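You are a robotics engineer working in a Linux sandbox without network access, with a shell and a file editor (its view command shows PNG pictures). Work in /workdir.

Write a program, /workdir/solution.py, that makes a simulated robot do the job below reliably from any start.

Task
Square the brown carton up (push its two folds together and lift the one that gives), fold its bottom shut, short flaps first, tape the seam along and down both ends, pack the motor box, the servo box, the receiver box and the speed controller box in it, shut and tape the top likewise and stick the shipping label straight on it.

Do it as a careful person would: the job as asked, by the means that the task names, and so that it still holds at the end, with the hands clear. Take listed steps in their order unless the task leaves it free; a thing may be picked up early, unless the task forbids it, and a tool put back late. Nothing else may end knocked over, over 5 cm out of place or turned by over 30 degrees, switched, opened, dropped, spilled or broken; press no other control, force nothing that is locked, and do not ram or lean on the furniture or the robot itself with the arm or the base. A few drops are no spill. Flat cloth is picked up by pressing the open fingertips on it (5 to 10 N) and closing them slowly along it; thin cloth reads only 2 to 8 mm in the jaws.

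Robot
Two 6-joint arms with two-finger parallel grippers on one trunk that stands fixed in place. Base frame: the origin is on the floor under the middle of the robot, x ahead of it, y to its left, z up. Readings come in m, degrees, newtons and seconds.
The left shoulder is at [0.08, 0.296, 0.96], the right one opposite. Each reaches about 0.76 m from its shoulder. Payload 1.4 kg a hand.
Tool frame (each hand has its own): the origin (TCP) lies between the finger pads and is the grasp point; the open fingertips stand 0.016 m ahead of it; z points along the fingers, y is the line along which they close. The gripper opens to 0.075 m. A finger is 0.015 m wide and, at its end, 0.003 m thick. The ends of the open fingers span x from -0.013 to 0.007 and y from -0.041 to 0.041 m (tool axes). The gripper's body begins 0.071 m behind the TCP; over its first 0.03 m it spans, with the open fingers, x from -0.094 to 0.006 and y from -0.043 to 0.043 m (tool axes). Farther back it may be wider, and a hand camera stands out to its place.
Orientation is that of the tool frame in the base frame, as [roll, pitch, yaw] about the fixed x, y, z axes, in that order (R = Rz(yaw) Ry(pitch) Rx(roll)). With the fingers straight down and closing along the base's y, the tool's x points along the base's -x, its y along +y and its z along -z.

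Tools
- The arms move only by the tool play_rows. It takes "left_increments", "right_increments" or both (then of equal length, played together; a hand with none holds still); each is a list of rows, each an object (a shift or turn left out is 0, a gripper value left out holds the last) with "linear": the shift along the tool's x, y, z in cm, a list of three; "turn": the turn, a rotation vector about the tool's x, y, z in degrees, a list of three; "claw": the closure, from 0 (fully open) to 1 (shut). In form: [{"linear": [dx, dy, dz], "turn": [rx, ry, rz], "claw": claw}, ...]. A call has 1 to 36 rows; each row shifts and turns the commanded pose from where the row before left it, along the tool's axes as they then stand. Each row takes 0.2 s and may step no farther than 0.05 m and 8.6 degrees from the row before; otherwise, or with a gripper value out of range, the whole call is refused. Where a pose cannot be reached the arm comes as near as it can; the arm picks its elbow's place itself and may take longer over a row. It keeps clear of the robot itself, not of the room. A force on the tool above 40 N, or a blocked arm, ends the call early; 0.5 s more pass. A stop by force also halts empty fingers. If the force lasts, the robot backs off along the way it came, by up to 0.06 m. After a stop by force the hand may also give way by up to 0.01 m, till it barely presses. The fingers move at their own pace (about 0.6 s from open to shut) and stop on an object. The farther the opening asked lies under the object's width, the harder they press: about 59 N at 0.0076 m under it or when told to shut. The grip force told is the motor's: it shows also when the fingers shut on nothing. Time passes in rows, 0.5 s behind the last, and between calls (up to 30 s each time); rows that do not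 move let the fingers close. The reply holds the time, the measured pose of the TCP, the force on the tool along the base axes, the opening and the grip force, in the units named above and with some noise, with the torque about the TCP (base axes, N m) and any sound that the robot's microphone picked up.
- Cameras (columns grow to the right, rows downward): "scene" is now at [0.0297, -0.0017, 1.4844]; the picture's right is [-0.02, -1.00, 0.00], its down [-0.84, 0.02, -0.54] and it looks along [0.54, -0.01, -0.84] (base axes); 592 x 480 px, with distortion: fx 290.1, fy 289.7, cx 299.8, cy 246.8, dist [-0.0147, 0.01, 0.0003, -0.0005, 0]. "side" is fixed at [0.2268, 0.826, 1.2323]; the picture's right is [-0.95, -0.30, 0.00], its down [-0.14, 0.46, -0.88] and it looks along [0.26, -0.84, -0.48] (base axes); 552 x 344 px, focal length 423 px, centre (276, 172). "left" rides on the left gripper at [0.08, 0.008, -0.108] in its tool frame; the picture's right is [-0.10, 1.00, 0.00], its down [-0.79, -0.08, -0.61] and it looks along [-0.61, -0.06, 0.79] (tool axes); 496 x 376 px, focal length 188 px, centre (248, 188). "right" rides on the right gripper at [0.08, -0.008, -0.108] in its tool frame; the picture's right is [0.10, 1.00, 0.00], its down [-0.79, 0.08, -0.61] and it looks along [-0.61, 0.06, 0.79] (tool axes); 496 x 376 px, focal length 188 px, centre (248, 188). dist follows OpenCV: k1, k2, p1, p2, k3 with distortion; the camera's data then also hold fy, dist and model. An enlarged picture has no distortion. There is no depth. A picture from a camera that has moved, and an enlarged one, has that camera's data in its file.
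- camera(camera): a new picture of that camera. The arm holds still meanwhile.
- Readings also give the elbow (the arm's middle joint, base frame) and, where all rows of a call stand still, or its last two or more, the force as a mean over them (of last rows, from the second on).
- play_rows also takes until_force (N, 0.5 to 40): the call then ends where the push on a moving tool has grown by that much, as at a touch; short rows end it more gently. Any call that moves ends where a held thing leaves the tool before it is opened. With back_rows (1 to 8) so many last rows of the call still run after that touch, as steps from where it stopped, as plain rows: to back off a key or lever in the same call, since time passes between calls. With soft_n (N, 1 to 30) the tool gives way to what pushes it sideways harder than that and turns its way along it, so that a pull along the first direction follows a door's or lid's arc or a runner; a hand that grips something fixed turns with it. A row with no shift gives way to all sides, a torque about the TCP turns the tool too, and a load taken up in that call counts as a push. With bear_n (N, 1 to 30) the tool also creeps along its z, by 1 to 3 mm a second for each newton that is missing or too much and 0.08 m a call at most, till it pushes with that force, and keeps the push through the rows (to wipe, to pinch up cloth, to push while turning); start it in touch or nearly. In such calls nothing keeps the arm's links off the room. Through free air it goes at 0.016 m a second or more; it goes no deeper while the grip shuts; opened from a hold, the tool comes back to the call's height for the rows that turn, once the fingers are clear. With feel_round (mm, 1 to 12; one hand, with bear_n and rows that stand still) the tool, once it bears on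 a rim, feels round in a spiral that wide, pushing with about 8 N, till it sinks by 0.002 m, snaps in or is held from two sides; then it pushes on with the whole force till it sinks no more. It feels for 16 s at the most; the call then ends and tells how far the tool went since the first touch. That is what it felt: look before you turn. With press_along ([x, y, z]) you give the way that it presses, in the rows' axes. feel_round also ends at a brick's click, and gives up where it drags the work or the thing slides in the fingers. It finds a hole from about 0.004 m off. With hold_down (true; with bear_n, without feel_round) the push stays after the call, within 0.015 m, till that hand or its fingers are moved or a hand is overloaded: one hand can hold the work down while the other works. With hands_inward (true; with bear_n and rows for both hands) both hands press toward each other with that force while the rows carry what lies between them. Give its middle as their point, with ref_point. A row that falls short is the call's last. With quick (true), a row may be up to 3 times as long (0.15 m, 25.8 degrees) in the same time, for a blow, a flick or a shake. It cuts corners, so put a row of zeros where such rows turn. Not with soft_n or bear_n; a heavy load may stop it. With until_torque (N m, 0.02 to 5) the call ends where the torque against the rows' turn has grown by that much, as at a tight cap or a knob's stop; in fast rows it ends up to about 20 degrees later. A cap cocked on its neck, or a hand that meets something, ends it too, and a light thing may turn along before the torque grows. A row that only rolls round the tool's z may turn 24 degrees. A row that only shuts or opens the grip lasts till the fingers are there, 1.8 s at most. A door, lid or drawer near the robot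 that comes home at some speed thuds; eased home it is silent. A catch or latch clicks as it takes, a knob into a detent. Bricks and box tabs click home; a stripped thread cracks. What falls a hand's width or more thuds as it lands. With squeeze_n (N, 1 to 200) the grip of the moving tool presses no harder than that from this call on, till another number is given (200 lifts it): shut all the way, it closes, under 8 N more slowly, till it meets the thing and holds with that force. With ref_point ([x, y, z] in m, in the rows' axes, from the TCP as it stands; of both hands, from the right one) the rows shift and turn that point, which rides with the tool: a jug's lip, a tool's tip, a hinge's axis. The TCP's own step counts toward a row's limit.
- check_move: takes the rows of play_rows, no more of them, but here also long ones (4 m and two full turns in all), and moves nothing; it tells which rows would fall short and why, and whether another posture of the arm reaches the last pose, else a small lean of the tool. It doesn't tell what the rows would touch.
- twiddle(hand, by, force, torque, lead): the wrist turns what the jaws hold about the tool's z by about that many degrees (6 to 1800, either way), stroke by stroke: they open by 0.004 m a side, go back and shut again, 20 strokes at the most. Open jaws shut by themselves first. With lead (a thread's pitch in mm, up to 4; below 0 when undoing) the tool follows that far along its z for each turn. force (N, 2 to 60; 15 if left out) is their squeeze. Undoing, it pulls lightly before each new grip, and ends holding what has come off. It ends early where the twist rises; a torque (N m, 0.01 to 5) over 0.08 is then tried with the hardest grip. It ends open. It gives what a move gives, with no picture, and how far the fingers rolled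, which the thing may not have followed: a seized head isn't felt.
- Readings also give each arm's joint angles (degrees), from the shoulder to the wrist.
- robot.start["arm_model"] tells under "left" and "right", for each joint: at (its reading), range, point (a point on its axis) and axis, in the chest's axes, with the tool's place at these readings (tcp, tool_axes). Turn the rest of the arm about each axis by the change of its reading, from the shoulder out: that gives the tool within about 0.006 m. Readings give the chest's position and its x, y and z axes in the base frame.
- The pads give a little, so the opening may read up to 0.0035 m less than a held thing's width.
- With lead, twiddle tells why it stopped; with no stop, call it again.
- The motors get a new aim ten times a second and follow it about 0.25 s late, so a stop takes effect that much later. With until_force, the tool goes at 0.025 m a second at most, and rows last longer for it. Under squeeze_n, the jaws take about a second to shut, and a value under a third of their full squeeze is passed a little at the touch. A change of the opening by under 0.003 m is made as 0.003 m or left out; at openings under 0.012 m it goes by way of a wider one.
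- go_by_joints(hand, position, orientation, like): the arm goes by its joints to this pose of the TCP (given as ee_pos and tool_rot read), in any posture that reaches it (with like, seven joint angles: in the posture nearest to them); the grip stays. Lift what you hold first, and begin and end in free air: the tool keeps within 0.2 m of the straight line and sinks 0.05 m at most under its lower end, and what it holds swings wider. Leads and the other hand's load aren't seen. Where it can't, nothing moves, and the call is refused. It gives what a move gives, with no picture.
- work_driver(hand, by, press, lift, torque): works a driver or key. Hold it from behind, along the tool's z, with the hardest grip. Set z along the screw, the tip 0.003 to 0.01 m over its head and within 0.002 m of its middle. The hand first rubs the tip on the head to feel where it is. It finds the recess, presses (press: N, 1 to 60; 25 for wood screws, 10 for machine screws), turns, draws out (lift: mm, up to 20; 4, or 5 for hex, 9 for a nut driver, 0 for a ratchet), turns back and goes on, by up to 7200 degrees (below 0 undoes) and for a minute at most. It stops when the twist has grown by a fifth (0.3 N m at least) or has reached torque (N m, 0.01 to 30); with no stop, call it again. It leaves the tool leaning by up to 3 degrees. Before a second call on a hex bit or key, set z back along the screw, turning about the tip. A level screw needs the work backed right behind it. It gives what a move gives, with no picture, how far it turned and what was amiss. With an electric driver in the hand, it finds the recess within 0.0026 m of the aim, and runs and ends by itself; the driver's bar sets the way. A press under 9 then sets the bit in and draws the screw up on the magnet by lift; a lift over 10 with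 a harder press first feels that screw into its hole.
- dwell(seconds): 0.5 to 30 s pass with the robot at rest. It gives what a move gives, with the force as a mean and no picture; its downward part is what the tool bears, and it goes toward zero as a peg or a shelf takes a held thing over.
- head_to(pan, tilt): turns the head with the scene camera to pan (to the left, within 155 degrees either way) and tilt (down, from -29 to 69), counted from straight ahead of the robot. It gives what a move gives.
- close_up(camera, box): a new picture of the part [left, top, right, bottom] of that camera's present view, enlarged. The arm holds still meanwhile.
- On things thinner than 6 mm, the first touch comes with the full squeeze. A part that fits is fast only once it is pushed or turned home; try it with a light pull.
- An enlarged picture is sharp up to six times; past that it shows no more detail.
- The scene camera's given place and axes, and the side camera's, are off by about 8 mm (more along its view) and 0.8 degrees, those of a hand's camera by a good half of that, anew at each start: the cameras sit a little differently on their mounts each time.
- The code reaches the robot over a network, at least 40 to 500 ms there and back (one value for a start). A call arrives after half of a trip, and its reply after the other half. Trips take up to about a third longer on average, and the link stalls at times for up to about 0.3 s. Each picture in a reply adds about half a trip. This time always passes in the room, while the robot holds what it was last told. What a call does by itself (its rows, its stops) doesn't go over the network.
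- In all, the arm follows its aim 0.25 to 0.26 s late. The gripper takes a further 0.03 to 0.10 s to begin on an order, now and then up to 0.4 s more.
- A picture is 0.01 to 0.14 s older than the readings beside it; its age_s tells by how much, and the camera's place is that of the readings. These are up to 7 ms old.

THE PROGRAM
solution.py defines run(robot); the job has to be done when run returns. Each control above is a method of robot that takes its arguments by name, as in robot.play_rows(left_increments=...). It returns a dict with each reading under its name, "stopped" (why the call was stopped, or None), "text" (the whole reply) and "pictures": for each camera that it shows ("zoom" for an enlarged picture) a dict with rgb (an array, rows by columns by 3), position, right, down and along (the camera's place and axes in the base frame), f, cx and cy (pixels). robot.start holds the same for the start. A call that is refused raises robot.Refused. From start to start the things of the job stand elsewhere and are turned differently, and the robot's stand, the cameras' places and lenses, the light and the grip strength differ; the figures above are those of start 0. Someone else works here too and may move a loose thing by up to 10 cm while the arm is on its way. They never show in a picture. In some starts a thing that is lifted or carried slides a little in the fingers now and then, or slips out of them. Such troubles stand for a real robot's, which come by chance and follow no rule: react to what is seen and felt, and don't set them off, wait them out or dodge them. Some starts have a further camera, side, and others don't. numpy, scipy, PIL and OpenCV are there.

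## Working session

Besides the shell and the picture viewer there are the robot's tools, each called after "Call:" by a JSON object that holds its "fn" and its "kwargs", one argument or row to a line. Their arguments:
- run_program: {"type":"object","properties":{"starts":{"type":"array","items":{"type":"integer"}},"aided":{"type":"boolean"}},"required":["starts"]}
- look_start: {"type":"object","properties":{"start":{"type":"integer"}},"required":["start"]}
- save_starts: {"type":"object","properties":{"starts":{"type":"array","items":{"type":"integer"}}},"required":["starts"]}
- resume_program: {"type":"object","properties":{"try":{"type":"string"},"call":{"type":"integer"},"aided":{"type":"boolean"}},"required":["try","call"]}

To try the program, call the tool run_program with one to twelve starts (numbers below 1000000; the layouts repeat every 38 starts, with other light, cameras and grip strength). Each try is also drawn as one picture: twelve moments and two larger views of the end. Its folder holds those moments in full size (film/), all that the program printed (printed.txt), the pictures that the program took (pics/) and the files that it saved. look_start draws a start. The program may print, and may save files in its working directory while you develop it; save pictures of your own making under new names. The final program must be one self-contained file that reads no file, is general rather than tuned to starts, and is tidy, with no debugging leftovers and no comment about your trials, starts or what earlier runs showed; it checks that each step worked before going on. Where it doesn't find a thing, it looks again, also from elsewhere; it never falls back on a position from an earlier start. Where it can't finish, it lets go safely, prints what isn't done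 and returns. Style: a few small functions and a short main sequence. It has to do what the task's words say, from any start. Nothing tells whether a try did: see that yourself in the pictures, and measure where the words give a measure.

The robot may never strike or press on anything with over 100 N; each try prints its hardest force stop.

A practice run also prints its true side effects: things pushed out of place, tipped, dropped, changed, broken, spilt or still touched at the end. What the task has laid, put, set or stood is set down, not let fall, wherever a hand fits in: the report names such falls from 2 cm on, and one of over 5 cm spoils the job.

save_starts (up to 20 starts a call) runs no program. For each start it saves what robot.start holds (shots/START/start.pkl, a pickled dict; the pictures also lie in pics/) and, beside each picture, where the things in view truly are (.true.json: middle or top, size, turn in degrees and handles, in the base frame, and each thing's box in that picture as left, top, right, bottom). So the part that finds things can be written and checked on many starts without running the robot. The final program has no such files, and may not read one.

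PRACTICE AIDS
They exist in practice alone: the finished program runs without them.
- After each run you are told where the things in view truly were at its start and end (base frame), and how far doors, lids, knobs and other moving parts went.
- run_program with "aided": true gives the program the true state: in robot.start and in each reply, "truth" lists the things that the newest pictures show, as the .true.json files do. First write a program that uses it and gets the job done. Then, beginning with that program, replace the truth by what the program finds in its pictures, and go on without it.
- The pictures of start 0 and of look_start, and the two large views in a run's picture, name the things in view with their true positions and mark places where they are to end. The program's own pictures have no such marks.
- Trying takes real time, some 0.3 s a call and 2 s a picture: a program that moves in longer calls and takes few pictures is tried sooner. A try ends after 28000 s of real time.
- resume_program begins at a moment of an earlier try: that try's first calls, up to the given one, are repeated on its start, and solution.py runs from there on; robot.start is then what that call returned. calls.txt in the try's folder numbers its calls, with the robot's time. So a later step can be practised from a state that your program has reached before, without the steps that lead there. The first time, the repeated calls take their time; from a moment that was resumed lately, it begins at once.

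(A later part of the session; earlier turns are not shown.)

```bash
cd /workdir; cat src/rig.py src/carton.py
```

```text
def between(a, b, t):
    return a[0] + (b[0] - a[0]) * t, a[1] @ Rotation.from_rotvec(t * turn_of(a[1].T @ b[1]), degrees=True).as_matrix()


def jacobian(hand, q, point):
    """How a point of the tool (in tool axes) shifts for each joint's turn, in metres a radian."""
    def place(q):
        p, R = pose_at(hand, q)
        return p + R @ point
    return np.column_stack([place(q + 0.01 * d) - place(q) for d in np.eye(6)]) / np.radians(0.01)


def nudged(hand, pose, by):
    """A pose after the joints have turned by so many degrees."""
    q = joints_for(hand, *pose)
    p, R = pose_at(hand, q + by)
    return pose[0] + p - pose_at(hand, q)[0], R


def loaded(hand, pose, force, point=TIP):
    """The aim that leaves the soft arm at this pose while it pushes with this force."""
    if not np.any(force):
        return pose
    return nudged(hand, pose, np.degrees(jacobian(hand, joints_for(hand, *pose), point).T @ force / STIFFNESS))


def at(place, R, point=TIP):
    """The tool pose that brings a point of the tool to a place."""
    return place - R @ point, R


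def up(pose, by):
    return pose[0] + by * Z, pose[1]


def sag(hand, q):
    """How far the links give under their own weight, as degrees in each joint."""
    (elbow, _), (knuckle, _), (wrist, _), (p, R) = links(hand, q + np.vstack([np.zeros(6), 0.01 * np.eye(6)]))
    energy = (5.9 * (p + R @ vec(-0.035, 0, -0.1)) + 4.4 * wrist + 9.8 * knuckle + 11.8 * elbow)[:, 2]
    return FLEX * (energy[1:] - energy[0]) / np.radians(0.01)


def true_pose(hand, q, error):
    """Where the tool is for a posture (with its sag), given the joints' zero errors and the arm's shift in millimetres."""
    p, R = pose_at(hand, q + error[:6])
    return p + error[6:] / 1000, R


def remounted(pic, error, read=(np.zeros(3), LEVEL), true=(np.zeros(3), LEVEL)):
    """A picture whose camera is corrected for the error of its mount (degrees, millimetres) and of the hand that bears it."""
    turn = true[1] @ Rotation.from_rotvec(error[:3], degrees=True).as_matrix() @ read[1].T
    position = true[0] + true[1] @ (read[1].T @ (vec(*pic["position"]) - read[0]) + error[3:] / 1000)
    return dict(pic, position=position, **{key: turn @ pic[key] for key in ("right", "down", "along")})


class Rig:
    """The robot, with its poses and pictures corrected by the calibration, and what it knows of the things round it."""

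    def __init__(self, robot):
        self.robot, self.reply, self.view = robot, robot.start, None
        self.error = {hand: np.zeros(9) for hand in HANDS}
        self.mount = {camera: np.zeros(6) for camera in HANDS + ("scene",)}
        self.sent = {hand: self.read(hand) for hand in HANDS}
        self.seen, self.things, self.load = {}, {"table": [TABLE_BLOCK]}, {hand: () for hand in HANDS}
        self.edges = self.carton = self.roll = self.station = self.seam = self.home = self.rest = None
        self.taken, self.heard, self.ready = {}, "", False
        self.weight = {hand: (0.0, TIP) for hand in HANDS}

    def read(self, hand):
        return vec(*self.reply[hand + "_ee_pos"]), Rotation.from_euler("xyz", self.reply[hand + "_tool_rot"], degrees=True).as_matrix()

    def posture(self, hand, pose):
        q = joints_for(hand, *pose)
        return q + sag(hand, q)

    def joints(self, hand, pose):
        """The joint readings (and the sag) that go with a true pose."""
        return joints_for(hand, pose[0] - self.error[hand][6:] / 1000, pose[1]) - self.error[hand][:6]

    def pose(self, hand):
        return true_pose(hand, self.posture(hand, self.read(hand)), self.error[hand])

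    def aim(self, hand):
        pose = true_pose(hand, self.posture(hand, self.sent[hand]), self.error[hand])
        return loaded(hand, pose, -self.weight[hand][0] * Z, self.weight[hand][1])

    def order(self, hand, pose):
        q = self.joints(hand, loaded(hand, pose, self.weight[hand][0] * Z, self.weight[hand][1]))
        if margin(q) < -5:
            raise Trouble("the %s hand cannot reach %s" % (hand, pose[0].round(2)))
        return pose_at(hand, q - sag(hand, q))

    def tip(self, hand):
        p, R = self.pose(hand)
        return p + R @ TIP

    def force(self, hand):
        return vec(*self.reply[hand + "_contact_force"])

    def gap(self, hand):
        return self.reply[hand + "_finger_gap"]

    def move(self, ways, step=0.035, turn=7.0, claw=None, **options):
        """Leads one or both hands through way points, in step with each other. Tells whether it ran to the end."""
        count = max(len(way) for way in ways.values())
        ways = {hand: [self.sent[hand]] + [self.order(hand, way[min(k, len(way) - 1)]) for k in range(count)] for hand, way in ways.items()}
        poses = {hand: [] for hand in ways}
        for k in range(count):
            rows = int(np.ceil(max([1.0] + [max(np.linalg.norm(w[k + 1][0] - w[k][0]) / step,
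                                                np.linalg.norm(turn_of(w[k][1].T @ w[k + 1][1])) / turn) for w in ways.values()])))
            for hand, w in ways.items():
                poses[hand] += [between(w[k], w[k + 1], (i + 1) / rows) for i in range(rows)]
        for first in range(0, len(poses[hand]), 36):
            call, before = {}, dict(self.sent)
            for hand in ways:
                call[hand + "_increments"] = rows = []
                for p, R in poses[hand][first:first + 36]:
                    p0, R0 = self.sent[hand]
                    rows.append({"linear": (100 * R0.T @ (p - p0)).tolist(), "turn": turn_of(R0.T @ R).tolist()})
                    if claw is not None:
                        rows[-1]["claw"] = float(claw)
                    self.sent[hand] = p, R
            try:
                self.reply = self.robot.play_rows(**call, **options)
            except self.robot.Refused as refusal:
                self.sent = before
                raise Trouble("a move was refused (%s)" % refusal)
            self.heard += "".join(self.reply["text"].partition("heard:")[2].splitlines()[:1])
            if self.reply["stopped"] or "out of reach" in self.reply["text"]:
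                self.sent.update({hand: self.read(hand) for hand in (HANDS if self.reply["stopped"] else ways)})
                return False
        return True

    def settle(self, goals):
        """Makes up for what the joints' friction has left of the way to a pose in free air."""
        return self.move({hand: [nudged(hand, self.aim(hand), self.joints(hand, goal) - self.joints(hand, self.pose(hand)))] for hand, goal in goals.items()})

    def grip(self, hand, opening, **options):
        return self.move({hand: [self.aim(hand)]}, claw=1 - opening / OPEN, **options)

    def balls(self, hand, q=None, gap=None):
        q = self.joints(hand, self.pose(hand)) if q is None else q
        balls = arm_balls(hand, q + self.error[hand][:6], self.gap(hand) if gap is None else gap, self.load[hand])
        return balls + np.r_[self.error[hand][6:] / 1000, 0]

    def room(self, hand, gap=None, but=()):
        """A function that tells how much room the arm has in given postures, with all else as it stands now."""
        other = self.balls(OTHER[hand])[0] + (0, 0, 0, 0.012)
        blocks = FIXED + [block for name, parts in self.things.items() if name not in but for block in parts]
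        return lambda q: clearance(self.balls(hand, q, gap), blocks, None if OTHER[hand] in but else other)

    def ease(self, hand, poses, gap=None, but=()):
        """The least room or reach that the arm has left in these poses."""
        postures = np.array([self.joints(hand, pose) for pose in poses])
        spare = leeway(postures)
        return spare if spare < 0 else min(spare, self.room(hand, gap, but)(postures).min())

    def route(self, hand, goal, gap=None):
        self.order(hand, goal)
        way = find_route(self.joints(hand, self.aim(hand)), self.joints(hand, goal), self.room(hand, max(self.gap(hand), gap or 0)))
        return [true_pose(hand, q, self.error[hand]) for a, b in zip(way, way[1:]) for q in stride(a, b, 6.0)[1:]]

    def travel(self, hand, goal, then=(), opening=None):
        """Takes a hand through free air to a pose, and straight on through further ones."""
        claw = None if opening is None else 1 - opening / OPEN
        way = self.route(hand, goal, opening) + list(then)
        if not self.move({hand: way}, step=0.045, turn=8.0, claw=claw):
            raise Trouble("the %s arm was stopped on its way" % hand)
        if np.linalg.norm(self.pose(hand)[0] - way[-1][0]) > 0.007 and not self.weight[hand][0]:
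            self.sent[hand] = self.order(hand, self.pose(hand))
            self.move({hand: way[-1:]})

    def picture(self, camera, place=None, half=None):
        """A new picture, enlarged round a place if one is given, with a mask of what the arms leave to be seen."""
        if place is None:
            pic = self.robot.camera(camera=camera)["pictures"][camera]
        else:
            box = frame_round(self.view if camera == "scene" else self.picture(camera), place, half)
            pic = self.robot.close_up(camera=camera, box=box.tolist())["pictures"]["zoom"]
        pic = remounted(pic, self.mount[camera], *([] if camera == "scene" else [self.read(camera), self.pose(camera)]))
        pic["shown"] = np.ones(pic["rgb"].shape[:2], np.uint8)
        for ball in np.concatenate([self.balls(hand)[0] for hand in HANDS]):
            if pixel_size(pic, ball[:3]) * pic["f"] > 0.04 + ball[3]:
                cv2.circle(pic["shown"], np.int32(project(pic, ball[:3])[0]).tolist(), int((ball[3] + 0.003) / pixel_size(pic, ball[:3])), 0, -1)
        return pic


def carton_axes(yaw, roll):
    """Columns: along the seam, toward the bottom end, and across. Roll 0 lies with the bottom end to the seam's left."""
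    return rot(Z, yaw) @ rot(X, roll)


def carton_panels(x, roll):
    """The four walls, the four bottom flaps and the four top flaps, long ones first, for place, yaw, shear and flap angles."""
    s, u, w = carton_axes(x[2], roll).T
    d = sind(x[3]) * w - cosd(x[3]) * s
    middle = vec(x[0], x[1], TABLE + {90: 0.1265, 270: 0.0525}.get(roll, 0.0035 + 0.075 * sind(x[3])))
    sides = [(k * 0.075 * d, s, 0.105, k * w, 0.0505) for k in (-1, 1)] + [(k * 0.105 * s, d, 0.075, k * np.cross(u, d), 0.047) for k in (-1, 1)]
    walls = [(middle + m + 0.00175 * out, half * t, high * u) for m, t, half, out, high in sides]
    flaps = []
    for (end, (m, t, half, out, high)), angle in zip(itertools.product((1, -1), sides), x[4:]):
        leaf = 0.0378 * (end * u * cosd(angle) - out * sind(angle))
        flaps.append((middle + m + 0.00175 * out + end * high * u + leaf, (half - 0.003) * t, leaf))
    return np.array(walls + flaps)
```

Call:
{"fn": "run_program", "kwargs": {
  "starts": [11],
  "aided": true
}}

```text
start 11: the program ran to its end; ended at 432 s after 294 calls; force stops 0; side effects: none; picture: runs/112_start11/film.png
truly, at the start (base frame, m): brown carton middle [0.484, 0.187, 0.722], turned -83.0 degrees; motor box middle [0.382, -0.251, 0.739], turned -87.0 degrees; brown carton inside top [0.44, 0.181, 0.798], turned -83.0 degrees; servo box middle [0.362, -0.13, 0.735], turned 178.0 degrees; receiver box middle [0.524, -0.249, 0.732], turned -92.0 degrees; speed controller box middle [0.616, -0.122, 0.734], turned 84.0 degrees; shipping label middle [0.546, 0.378, 0.795], turned -92.0 degrees; brown carton left bottom flap middle [0.396, 0.207, 0.728], turned to 0.0 degrees (shut 90.0, open 0.0); brown carton front bottom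 flap middle [0.396, 0.176, 0.722], turned to 0.0 degrees (shut 90.0, open 0.0); brown carton left wall middle [0.48, 0.216, 0.728], turned to 2.0 degrees (shut 90.0, open 0.0); brown carton back bottom flap middle [0.413, 0.027, 0.731], turned to 0.0 degrees (shut 90.0, open 0.0); brown carton right bottom flap middle [0.42, -0.002, 0.724], turned to -0.0 degrees (shut 90.0, open 0.0); brown carton back wall middle [0.501, 0.038, 0.731], turned to 178.0 degrees (shut 90.0, open 0.0); brown carton left top flap middle [0.565, 0.226, 0.728], turned to 0.0 degrees (shut 90.0, open 0.0); brown carton front top flap middle [0.572, 0.197, 0.722], turned to 0.0 degrees (shut 90.0, open 0.0); brown carton right wall middle [0.504, 0.008, 0.724], turned to 2.0 degrees (shut 90.0, open 0.0)
truly, at the end (base frame, m): brown carton middle [0.484, 0.187, 0.722], turned -83.0 degrees; motor box middle [0.368, -0.338, 0.739], turned 172.0 degrees; brown carton inside top [0.44, 0.181, 0.798], turned -83.0 degrees; servo box middle [0.363, -0.413, 0.735], turned 159.0 degrees; receiver box middle [0.459, -0.343, 0.732], turned -66.0 degrees; speed controller box middle [0.616, -0.122, 0.734], turned 84.0 degrees; shipping label middle [0.546, 0.378, 0.795], turned -92.0 degrees; hexacopter third motor middle [0.462, -0.719, 1.048], turned to -0.0 degrees (shut 0.0, open 360.0)
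truly, parts that move: brown carton left bottom flap turns from 90 (shut) to 0 (open) degrees: 0 at the start, 0 to 0 on the way, 0 at the end; brown carton front bottom flap turns from 90 (shut) to 0 (open) degrees: 0 at the start, 0 to 0 on the way, 0 at the end; brown carton left wall turns from 90 (shut) to 0 (open) degrees: 2 at the start, 2 to 2 on the way, 2 at the end; brown carton back bottom flap turns from 90 (shut) to 0 (open) degrees: 0 at the start, 0 to 0 on the way, 0 at the end; brown carton right bottom flap turns from 90 (shut) to 0 (open) degrees: -0 at the start, -0 to -0 on the way, -0 at the end; brown carton back wall turns from 90 (shut) to 0 (open) degrees: 178 at the start, 178 to 178 on the way, 178 at the end; brown carton left top flap turns from 90 (shut) to 0 (open) degrees: 0 at the start, 0 to 0 on the way, 0 at the end; brown carton front top flap turns from 90 (shut) to 0 (open) degrees: 0 at the start, 0 to 0 on the way, 0 at the end
== 1 get_ready done: call 122, clock 192, cpu 28
   #126 note speed controller box [ 0.6105 -0.1208  0.734 ] [-6.  1.  0.] 0
   #130 note speed controller box [ 0.6105 -0.1208  0.734 ] [-5.  1.  0.] 0
   #144 note motor box [ 0.366 -0.34   0.739] [-17. -89. -58.] 80
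   #149 note speed controller box [ 0.6109 -0.1209  0.734 ] [-5.  1.  0.] 0
   #153 note speed controller box [ 0.6105 -0.1208  0.734 ] [-5.  1.  0.] 0
   #167 note servo box [ 0.366 -0.415  0.735] [   5. -286.  -58.] -19
   #172 note speed controller box [ 0.6105 -0.1208  0.734 ] [-5.  1.  0.] 0
   #176 note speed controller box [ 0.6105 -0.1208  0.734 ] [-5.  1.  0.] 0
   #190 note receiver box [ 0.456 -0.34   0.732] [-68. -91. -58.] 26
   #195 note speed controller box [ 0.6105 -0.1208  0.734 ] [-5.  1.  0.] 0
   #199 note speed controller box [ 0.6105 -0.1208  0.734 ] [-5.  1.  0.] 0
Once more, since the speed controller box has been moved.
   #212 note speed controller box [ 0.6105 -0.1208  0.734 ] [-5.  1.  0.] 0
   #216 note speed controller box [ 0.6105 -0.1208  0.734 ] [-5.  1.  0.] 0
Once more, since the speed controller box has been moved.
   #226 note speed controller box [ 0.6105 -0.1208  0.734 ] [-5.  1.  0.] 0
   #230 note speed controller box [ 0.6105 -0.1208  0.734 ] [-5.  1.  0.] 0
Once more, since the speed controller box has been moved.
   #243 note speed controller box [ 0.6105 -0.1208  0.734 ] [-5.  1.  0.] 0
   #247 note speed controller box [ 0.6105 -0.1209  0.734 ] [-5.  1.  0.] 0
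Once more, since the speed controller box has been moved.
   #260 note speed controller box [ 0.6105 -0.1209  0.734 ] [-5.  1.  0.] 0
   #264 note speed controller box [ 0.6105 -0.1208  0.734 ] [-5.  1.  0.] 0
Once more, since the speed controller box has been moved.
   #277 note speed controller box [ 0.6105 -0.1208  0.734 ] [-5.  1.  0.] 0
   #281 note speed controller box [ 0.6105 -0.1208  0.734 ] [-5.  1.  0.] 0
Once more, since the speed controller box has been moved.
   #294 note speed controller box [ 0.6105 -0.1208  0.734 ] [-5.  1.  0.] 0
FAILED in clear_table call 294 File "solution.py", line 2018, in run | File "solution.py", line 1131, in clear_table | File "solution.py", line 950, in persist | raise Trouble(what) | <run_path>.Trouble: there is no room for the carton
```

```bash
cd /workdir; cat src/boxes.py; cat /tmp/lib.py
```

```text
def back_off(rig):
    """Takes both hands away from whatever they touch."""
    for hand in HANDS:
        p, R = rig.pose(hand)
        ways = [(p + d, R) for d in (0.05 * unit(Z - R[:, 2]), 0.04 * Z, -0.04 * R[:, 2])]
        if rig.room(hand)(rig.joints(hand, (p, R)))[0] < 0.02:
            rig.move({hand: [max(ways, key=lambda pose: rig.ease(hand, [pose]))]}, step=0.015)


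def persist(rig, done, act, what, tries=4):
    """Acts till a thing is seen to be done."""
    for attempt in range(tries + 1):
        try:
            if done():
                return
            if attempt < tries:
                act()
        except Trouble as trouble:
            print("Once more, since %s." % trouble)
            let_go(rig)
    raise Trouble(what)


def let_go(rig):
    """Backs off, and puts what a hand still holds back where it came from."""
    back_off(rig)
    for hand in list(rig.taken):
        if rig.gap(hand) > 0.005:
            set_down(rig, hand, rig.taken[hand])
        release(rig, hand, 0)


def must(rig, ways, **options):
    if not rig.move(ways, **options):
        raise Trouble("a hand was stopped")


def box_grip(block, lean, along=0.0, tilt=0.0):
    middle, axes, half = block
    return at(middle + (half[2] - 0.015) * Z + along * axes[:, 0], axes @ rot(X, tilt) @ rot(Y, -lean) @ DOWN)


def box_balls(block):
    middle, axes, half = block
    return np.column_stack([middle + np.vstack([CUBE, CUBE * (0, 1, 1)]) * (half - 0.01) @ axes.T, np.full(16, 0.012)])


def grip_ease(rig, hand, name, block, *way):
    pose = box_grip(block, *way)
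    return rig.ease(hand, [up(pose, 0.002), up(pose, 0.03), up(pose, 0.07)], 2 * block[2][1] + 0.02, [name, OTHER[hand]])


def best_grip(rig, hand, name, block, ways=None):
    """The easiest way (heading, lean, offset, tilt) for a hand to take a box, or None. A box taken askew turns in the jaws."""
    middle, axes, half = block
    skews = [0] if ways else [0, -14, 14, -28, 28]
    ways = ways or [(lean, along, tilt) for tilt in (0, -10, 10, -20, 20) for along in (0, 0.02 - half[0]) for lean in (0, 10, 20, 30, 40, 45, 50)]
    best, found = -9, None
    for way, skew, turn in itertools.product(ways, skews, (0, 180)):
        cost = way[0] / 400 - 10 * way[1] + abs(way[2]) / 40 + abs(skew) / 50
        if 1 - cost > best and (way[1] == 0 or abs(skew) < 20):
            room = grip_ease(rig, hand, name, (middle, axes @ rot(Z, turn + skew), half), *way)
            if room > 0.001 and min(room / 0.007, 1) - cost > best:
                best, found = min(room / 0.007, 1) - cost, (heading(axes[:, 0]) + turn + skew, *way)
    return found


def take_box(rig, hand, name, yaw, *way):
    """Picks a box up, after a last look with the hand's own camera."""
    middle, axes, half = rig.seen[name]
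    for height in (0.07 - way[0] / 2500, 0.04):
        rig.travel(hand, up(box_grip((middle, rot(Z, yaw), half), *way), height), opening=min(2 * half[1] + 0.024, OPEN))
        pic = rig.picture(hand, middle, 0.12)
        found = spot_box(pic, name, middle[2] - half[2])
        if found or not coloured(pic, *BOXES[name][1]).mean() > 0.02:
            break
    block = found and (vec(*found[0][:2], middle[2]), rot(Z, yaw + wrap(heading(found[1][:, 0]) - heading(axes[:, 0]), 90)), half)
    if found is None or np.linalg.norm(found[0] - middle) > 0.03 or grip_ease(rig, hand, name, block, *way) < -0.008:
        raise Trouble("the %s has been moved" % name)
    pose, held, balls = box_grip(block, *way), box_grip(block, *way[:2]), box_balls(block)
    pick_up(rig, hand, name, pose, np.column_stack([(balls[:, :3] - held[0]) @ held[1], balls[:, 3]]), 2 * half[1] - 0.001, GENTLE)
    must(rig, {hand: [up(pose, 0.06)]}, step=0.02)
    check_hold(rig, hand, name, *way[:2], 0.02)


def check_hold(rig, hand, name, lean, along, slack):
    """Looks at the box in the fingers, and tells how far along its length it lies from where it should."""
    (p, R), half = rig.pose(hand), rig.seen[name][2]
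    place, turn = box_grip((np.zeros(3), LEVEL, half), lean, along)
    axes = R @ turn.T
    slide = spot_slide(rig.picture(hand), name, (p - axes @ place, axes, half))
    if slide is None or abs(slide) > slack:
        raise Trouble("the %s lies badly in the fingers" % name)
    return slide


def release(rig, hand, by):
    rig.weight[hand], rig.load[hand] = (0.0, TIP), ()
    rig.taken.pop(hand, None)
    rig.grip(hand, min(rig.gap(hand) + by, OPEN), squeeze_n=FULL)


def set_down(rig, hand, pose):
    rig.travel(hand, up(pose, 0.07), [up(pose, 0.03)])
    rig.settle({hand: up(pose, 0.03)})
    rig.move({hand: [up(rig.aim(hand), -0.03)]}, step=0.012)
    release(rig, hand, 0.016)
    rig.move({hand: [up(rig.aim(hand), 0.07)]}, step=0.025)


def pick_up(rig, hand, name, pose, balls, width, squeeze):
    """Comes down on a thing from just over it, and grips it. balls: its shape in the tool's axes."""
    must(rig, {hand: [up(pose, 0.04)]})
    rig.settle({hand: up(pose, 0.04)})
    must(rig, {hand: [up(rig.aim(hand), -0.04)]}, step=0.012, until_force=20)
    rig.grip(hand, 0, squeeze_n=squeeze)
    if abs(rig.gap(hand) - width) > 0.008:
        release(rig, hand, 0.02)
        raise Trouble("the %s is not in the fingers" % name)
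    rig.things.pop(name, None)
    rig.load[hand], rig.taken[hand] = balls, pose


def free_spots(rig, hand, name, wish, suits):
    """Blocks where the hand can set a box down with room round it, and the lean that it needs, the nearest to a wish first."""
    half = rig.seen[name][2]
    others = [block for other, parts in rig.things.items() if other not in (name, "table") for block in parts]
    for spot in table_spots(rig, wish, 0.035):
        if clearance(np.r_[spot + 0.02 * Z, half[1]][None], others) > 0.02:
            pan = heading(spot - vec(0.06, 0.3 * SIDE[hand], 0))
            for turn in (0, -30, 30, -60, 60):
                block = spot + half[2] * Z, rot(Z, pan + turn), half
                if clearance(box_balls(block), others) > 0.02 and suits(block):
                    yield block


def shift_box(rig, name, wishes):
    """Moves a box on the table. wishes: a hand, where it would best put the box, and a test of the place, in the order preferred."""
    for (hand, wish, suits), ways in itertools.product(wishes, (None, [(40, 0.0, 0)])):
        grip = best_grip(rig, hand, name, rig.seen[name], ways)
        for block in free_spots(rig, hand, name, wish, suits) if grip else ():
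            if grip_ease(rig, hand, name, block, *grip[1:3]) > 0.001:
                park(rig, [OTHER[hand]])
                take_box(rig, hand, name, *grip)
                set_down(rig, hand, box_grip(block, *grip[1:3]))
                return note(rig, name, block)


def rolling_place(rig):
    return vec(max(0.405, rig.edges[0] + 0.085), 0.03)


def squaring_room(rig, x, but=()):
    """The room and the reach that are left when the flat carton is squared at a place."""
    tips = min(rig.ease(hand, [pose], 0, ["table", "carton", OTHER[hand], *but]) for hand, pose in fold_tips(x, 0.02).items())
    farthest = rig.joints("right", at(vec(*x[:2], TABLE + 0.094) + 0.11 * rot(Z, x[2]) @ X, rot(Z, x[2] - 90) @ rot(X, 35) @ DOWN))
    fixed = rig.things["feeder"] + rig.things["tape gun"] + rig.things["card"]
    return min(tips, leeway(farthest[None]), clearance(np.column_stack([flat_rim(x), np.zeros(len(flat_rim(x)))]), fixed))


def flat_goal(rig):
    """The values of the flat carton at the nearest place where it can be squared."""
    near = max(0.355, rig.edges[0] + 0.075)
    goals = [np.r_[x, y, 90, rig.carton[3:]] for x in np.arange(near, max(near, 0.42) + 0.001, 0.01) for y in np.arange(-0.08, 0.09, 0.01)]
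    return max(goals, key=lambda x: min(squaring_room(rig, x, BOXES), 0.022) - 0.02 * np.linalg.norm(x[:2] - rig.carton[:2]))


def flat_rim(x):
    grid = np.array(list(itertools.product(np.linspace(-0.18, 0.18, 10), np.linspace(-0.127, 0.127, 8), [0])))
    return vec(x[0], x[1], TABLE + 0.004) + grid @ rot(Z, x[2]).T


def work_space(rig):
    """Blocks that the carton and the hands need on the table."""
    goal = flat_goal(rig)
    way = [rig.carton + (goal - rig.carton) * t for t in np.linspace(0.25, 1, 4)]
    blocks = [(vec(*x[:2], TABLE), rot(Z, x[2]), vec(0.19, 0.135, 0.1)) for x in way]
    blocks.append((vec(goal[0] + 0.025, goal[1] - 0.215, TABLE), LEVEL, vec(0.095, 0.11, 0.1)))
    return blocks + [(vec(*place, TABLE), rot(Z, t), vec(0.175, 0.075, 0.1)) for t in (0, 45, 90, 135) for place in (rolling_place(rig), rig.station)]


def clear_table(rig):
    """Moves the boxes that are in the way, or that only the left hand reaches, to the right."""
    def in_reach(block, name, ways=None):
        return best_grip(rig, "right", name, block, ways or [(lean, 0.0, 0) for lean in (10, 30, 50)])

    def aside(block, by=0.0):
        return clearance(box_balls(block), space) > by

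    def astray():
        park(rig)
        blocks = {name: find(rig, name) for name in BOXES}
        return [name for name, block in blocks.items() if not aside(block) or not best_grip(rig, "right", name, block)]

    def shift():
        for name in astray():
            if shift_box(rig, name, [("right", vec(0.36, -0.34), lambda block: aside(block, 0.012) and in_reach(block, name)),
                                     ("left", vec(0.45, -0.2), lambda block: in_reach(block, name))]):
                return
    choose_station(rig)
    space = work_space(rig)
    persist(rig, lambda: not astray(), shift, "there is no room for the carton", 9)
exec(open('/workdir/tools/common.py').read())
def get(run,s):
    A,L=pickle.load(open('/workdir/runs/%03d_start%d/album.pkl'%(run,s),'rb'))
    for a in A: a['pic']['rgb']=cv2.imdecode(a['pic']['rgb'],1)[...,::-1].copy(); a['pic']['shown']=cv2.imdecode(a['pic']['shown'],0)
    return A,L
def sheet(ims,cols=4,w=400):
    ims=[Image.fromarray(i) if isinstance(i,np.ndarray) else i for i in ims]
    montage([i.resize((w,int(w*i.size[1]/i.size[0]))) for i in ims],'/workdir/v/b.png',cols,1)
import types
def rig_of(run,s,k):
    snap=pickle.load(open('/workdir/runs/%03d_start%d/snap%02d.pkl'%(run,s,k),'rb'))
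    rig=Rig.__new__(Rig); rig.__dict__.update(snap['rig'])
    rep={}
    for h in HANDS:
        p,R=pose_at(h,AWAY); rep[h+'_ee_pos']=p; rep[h+'_tool_rot']=Rotation.from_matrix(R).as_euler('xyz',degrees=True); rep[h+'_finger_gap']=0
    rig.reply=rep; return rig
for f in ('boxes','fold','tape','label'): exec(open('/workdir/src/%s.py'%f).read())
```

```bash
cd /workdir; cat src/look.py
```

```text
def panel_block(panel):
    middle, u, v = panel
    return middle, np.column_stack([unit(u), unit(v), unit(np.cross(u, v))]), vec(np.linalg.norm(u), np.linalg.norm(v), 0.002)


def note(rig, name, found):
    """Remembers where a thing is, and the blocks that the arms must keep out of."""
    rig.seen[name] = found
    if name == "tape gun":
        rig.things[name] = [(found[0] + found[1] @ middle, found[1], half) for middle, half in GUN_BLOCKS]
    elif name == "label":
        rig.things["feeder"] = [(found[0] + found[1] @ vec(0.015, 0, -0.037), found[1], vec(0.073, 0.06, 0.039))]
    else:
        rig.things[name] = [found]
    return found


def park(rig, hands=HANDS):
    for hand in hands:
        if np.abs(joints_for(hand, *rig.pose(hand)) - AWAY).max() > 8:
            rig.travel(hand, pose_at(hand, AWAY))


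def table_views(rig):
    park(rig)
    return [rig.picture("scene", vec(x, y, TABLE), 0.36) for x, y in ((0.43, -0.22), (0.47, 0.1), (0.47, 0.45))]


def other_views(rig):
    """Pictures of the whole table, from the head and then from each hand."""
    yield from table_views(rig)
    for x, y in itertools.product((0.3, 0.68), (-0.3, -0.05, 0.2, 0.5)):
        yield rig.picture("scene", vec(x, y, TABLE), 0.26)
    for hand, y in itertools.product(HANDS, (0.35, 0.1)):
        rig.travel(hand, (vec(0.3, y * SIDE[hand], 1.02), rot(Y, -20) @ DOWN))
        pic = rig.picture(hand)
        park(rig)
        yield pic


def find(rig, name, pictures=None):
    """Looks for the gun, the label or a box: in the pictures given or where it was last, and then elsewhere."""
    spot = {"tape gun": spot_gun, "label": spot_label}.get(name, lambda pic: spot_box(pic, name))
    if pictures is None:
        pictures = [rig.picture("scene", rig.things.get(name, [rig.seen[name]])[0][0], 0.24 if name == "tape gun" else 0.16)]
    for pic in itertools.chain(pictures, other_views(rig)):
        found = spot(pic)
        if found is not None:
            return note(rig, name, found)
    raise Trouble("the %s is not to be seen" % name)


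def note_carton(rig, x, roll):
    rig.carton, rig.roll = x, roll
    rig.things["carton"] = [panel_block(panel) for panel in carton_panels(x, roll)]


def carton_edges(rig, reach):
    place = vec(*rig.carton[:2], TABLE + 0.05)
    return Edges(rig.picture("scene", place, 0.26 + reach / 2), place)


def fit_carton(rig, edges, reach, turn, free=(), rolls=None):
    """How well the carton's edges are borne out, with its values and roll, for the best fit near those expected."""
    starts = [rig.carton.copy() for _ in range(4 if free else 1)]
    for (index, values), k in itertools.product(free, (1, 2, 3)):
        starts[k][index] = values[(len(values) - 1) * (k - 1) * 2 // 5]
    fits = [(*edges.fit(lambda x: carton_panels(x, roll), starts, reach, turn, free), roll) for roll in rolls or [rig.roll]]
    x, _, share, roll = max(fits, key=lambda f: f[1])
    return share, x, roll


def find_carton(rig, free=(), rolls=None):
    """Looks at the carton with the arms out of the way. free: index and trial values of its shear or flaps."""
    park(rig)
    if rig.carton[3] > 60 and all(index != 3 for index, _ in free):
        free = [(3, np.arange(86, 95, 2) if rig.carton[4:6].min() > 85 else np.arange(66, 105, 2)), *free]
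    fits = []
    for reach, turn, enough in ((0.04, 15, 0.09), (0.15, 50, 0.065), (0.25, 90, 0.05)):
        fits.append(fit_carton(rig, carton_edges(rig, reach), reach, turn, free, rolls))
        share, x, roll = max(fits, key=lambda f: f[0])
        if share > enough and (reach > 0.04 or np.linalg.norm(x[:2] - rig.carton[:2]) < 0.03):
            note_carton(rig, x, roll)
            return x
    raise Trouble("the carton does not stand as it should")


def follow_carton(rig, reach):
    """Looks at the carton past the arms, and tells how far it has shifted."""
    before, edges = rig.carton, carton_edges(rig, reach)
    near, far = fit_carton(rig, edges, 0.01, 4), fit_carton(rig, edges, reach, 10)
    share, x, roll = far if far[0] > max(1.5 * near[0], 0.03) else near
    if share > 0.025:
        note_carton(rig, x, roll)
    return np.linalg.norm(rig.carton[:2] - before[:2])


def survey(rig):
    pictures = table_views(rig)
    table = next(filter(None, (spot_table(rig.picture("scene", vec(0.5, 0.1, TABLE), half)) for half in (0.8, 0.7, 0.9))), None)
    if table is None:
        raise Trouble("the table and its instruction card are not to be seen")
    rig.edges, card = table
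    for name in ("tape gun", "label", *BOXES):
        find(rig, name, pictures)
    middle = vec(0.47, 0.1, TABLE)
    note_carton(rig, Edges(pictures[1], middle).fit(lambda x: carton_panels(x, 0), [np.r_[middle[:2], 90, 2, np.zeros(8)]], 0.17, 180)[0], 0)
    rig.things["card"], rig.things["bench"] = [card], side_bench(*rig.edges[:2])
    rig.things.pop("unknown", None)


def fingertip_misfit(pic, pose, gap, pixels):
    """In millimetres."""
    tips = pose[0] + ((FINGER[:4].mean(axis=0) + gap / 2 * Y) * [(1, -1, 1), (1, 1, 1)]) @ pose[1].T
    return ((project(pic, tips) - pixels) * 1000 * pixel_size(pic, pose[0])).ravel()


def show_fingers(rig, hand):
    """Shows the open fingers to the head camera in many postures, and sets the hand's own camera by them."""
    sightings = []
    for posture in SHOWN:
        rig.travel(hand, pose_at(hand, vec(*posture)), opening=OPEN)
        pose, gap = rig.pose(hand), rig.gap(hand)
        pic = rig.picture("scene", pose[0], 0.11)
        pixels = spot_fingertips(pic, pose, gap, 36)
        if pixels is not None:
            sightings.append((hand, rig.posture(hand, rig.read(hand)), pic, gap, pixels))
        if not rig.mount[hand].any():
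            own = rig.picture(hand, pose[0] + pose[1] @ TIP, 0.065)
            pixels = spot_fingertips(own, pose, gap, 14)
            if pixels is not None:
                rig.mount[hand] = least_squares(lambda e: np.r_[fingertip_misfit(remounted(own, e, pose, pose), pose, gap, pixels) / 0.3,
                                                                e / CAMERA_DOUBT * 2], np.zeros(6)).x
    park(rig, [hand])
    if len(sightings) < 7:
        raise Trouble("the %s fingers are not to be seen" % hand)
    return sightings


def adjust(rig, sightings, touches):
    """Fits the head camera's place and the arms' errors to the fingertips seen and the table felt."""
    def misfit(x):
        error = dict(zip(HANDS, x[6:].reshape(2, 9)))
        seen = [fingertip_misfit(remounted(pic, x[:6]), true_pose(hand, q, error[hand]), *rest) for hand, q, pic, *rest in sightings]
        felt = [1000 * (lowest(true_pose(hand, q, error[hand])) - height) for hand, q, height in touches]
        usual = [1000 * (true_pose(hand, q + sag(hand, q), error[hand])[0] - pose_at(hand, q)[0]) - USUAL_SHIFT for hand in HANDS for q in [USUAL]]
        return np.r_[np.ravel(seen) / 0.6, np.ravel(felt) / 0.6, np.ravel(usual) / 2.5, x / np.r_[CAMERA_DOUBT, ARM_DOUBT, ARM_DOUBT]]
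    x = least_squares(misfit, np.zeros(24), method="lm").x
    x = least_squares(misfit, x, loss="soft_l1", f_scale=2, max_nfev=8).x
    rig.mount["scene"], rig.error = x[:6], dict(zip(HANDS, x[6:].reshape(2, 9)))


def lowest(pose):
    """The height of the lowest corner of the shut fingertips."""
    return pose[0][2] + (np.vstack([FINGER[:4], FINGER[:4] * (1, -1, 1)]) @ pose[1][2]).min()


def table_spots(rig, wish, edge=0.04):
    """Places on the table, the nearest to a wish first."""
    front, right, left = rig.edges
    spots = np.array(list(itertools.product(np.arange(front + edge, 0.66, 0.015), np.arange(right + edge, left - edge, 0.015), [TABLE])))
    return spots[np.argsort(np.linalg.norm(spots[:, :2] - wish[:2], axis=1))]


def feel_down(rig, hand, pose, first):
    """Lowers the hand in small steps from so far over a pose till it bears on something. Tells how far the arm has given."""
    rig.move({hand: [up(pose, first)]})
    idle = rig.force(hand)[2]
    for height in np.arange(first - 0.0025, -0.026, -0.0025):
        if rig.reply["stopped"]:
            break
        rig.move({hand: [up(pose, height)]})
        if rig.force(hand)[2] > idle + 8:
            return 0.0012 * (rig.force(hand)[2] - idle) * np.sum((pose[0][:2] - (0.06, 0.3 * SIDE[hand])) ** 2)
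    raise Trouble("the table is not to be felt")


def touch_table(rig, hand, wish):
    """Sets the shut fingertips lightly on a free spot of the table. Tells the posture and the height that it stands for."""
    for spot in table_spots(rig, wish):
        pose = at(spot, rot(Z, heading(spot - vec(0.06, 0.3 * SIDE[hand], 0))) @ rot(Y, -120 * max(wish[0] - 0.4, 0)) @ DOWN)
        if rig.ease(hand, [pose, up(pose, 0.05)], 0, ["table"]) > 0.03:
            rig.travel(hand, up(pose, 0.05), opening=0)
            give = feel_down(rig, hand, pose, 0.018)
            touch = hand, rig.posture(hand, rig.read(hand)), TABLE - give
            rig.move({hand: [up(pose, 0.05)]})
            return [touch]
    return []


def calibrate(rig):
    rig.reply = rig.robot.head_to(pan=10, tilt=55)
    rig.things["unknown"] = UNKNOWN
    park(rig)
    rig.view = rig.picture("scene")
    sightings = [sighting for hand in HANDS for sighting in show_fingers(rig, hand)]
    adjust(rig, sightings, [])
    survey(rig)
    touches = []
    for hand in HANDS:
        touches += touch_table(rig, hand, vec(0.3, 0.33 * SIDE[hand])) + touch_table(rig, hand, vec(0.58, 0.15 * SIDE[hand]))
        park(rig, [hand])
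    adjust(rig, sightings, touches)
    survey(rig)
    rig.ready = True
```

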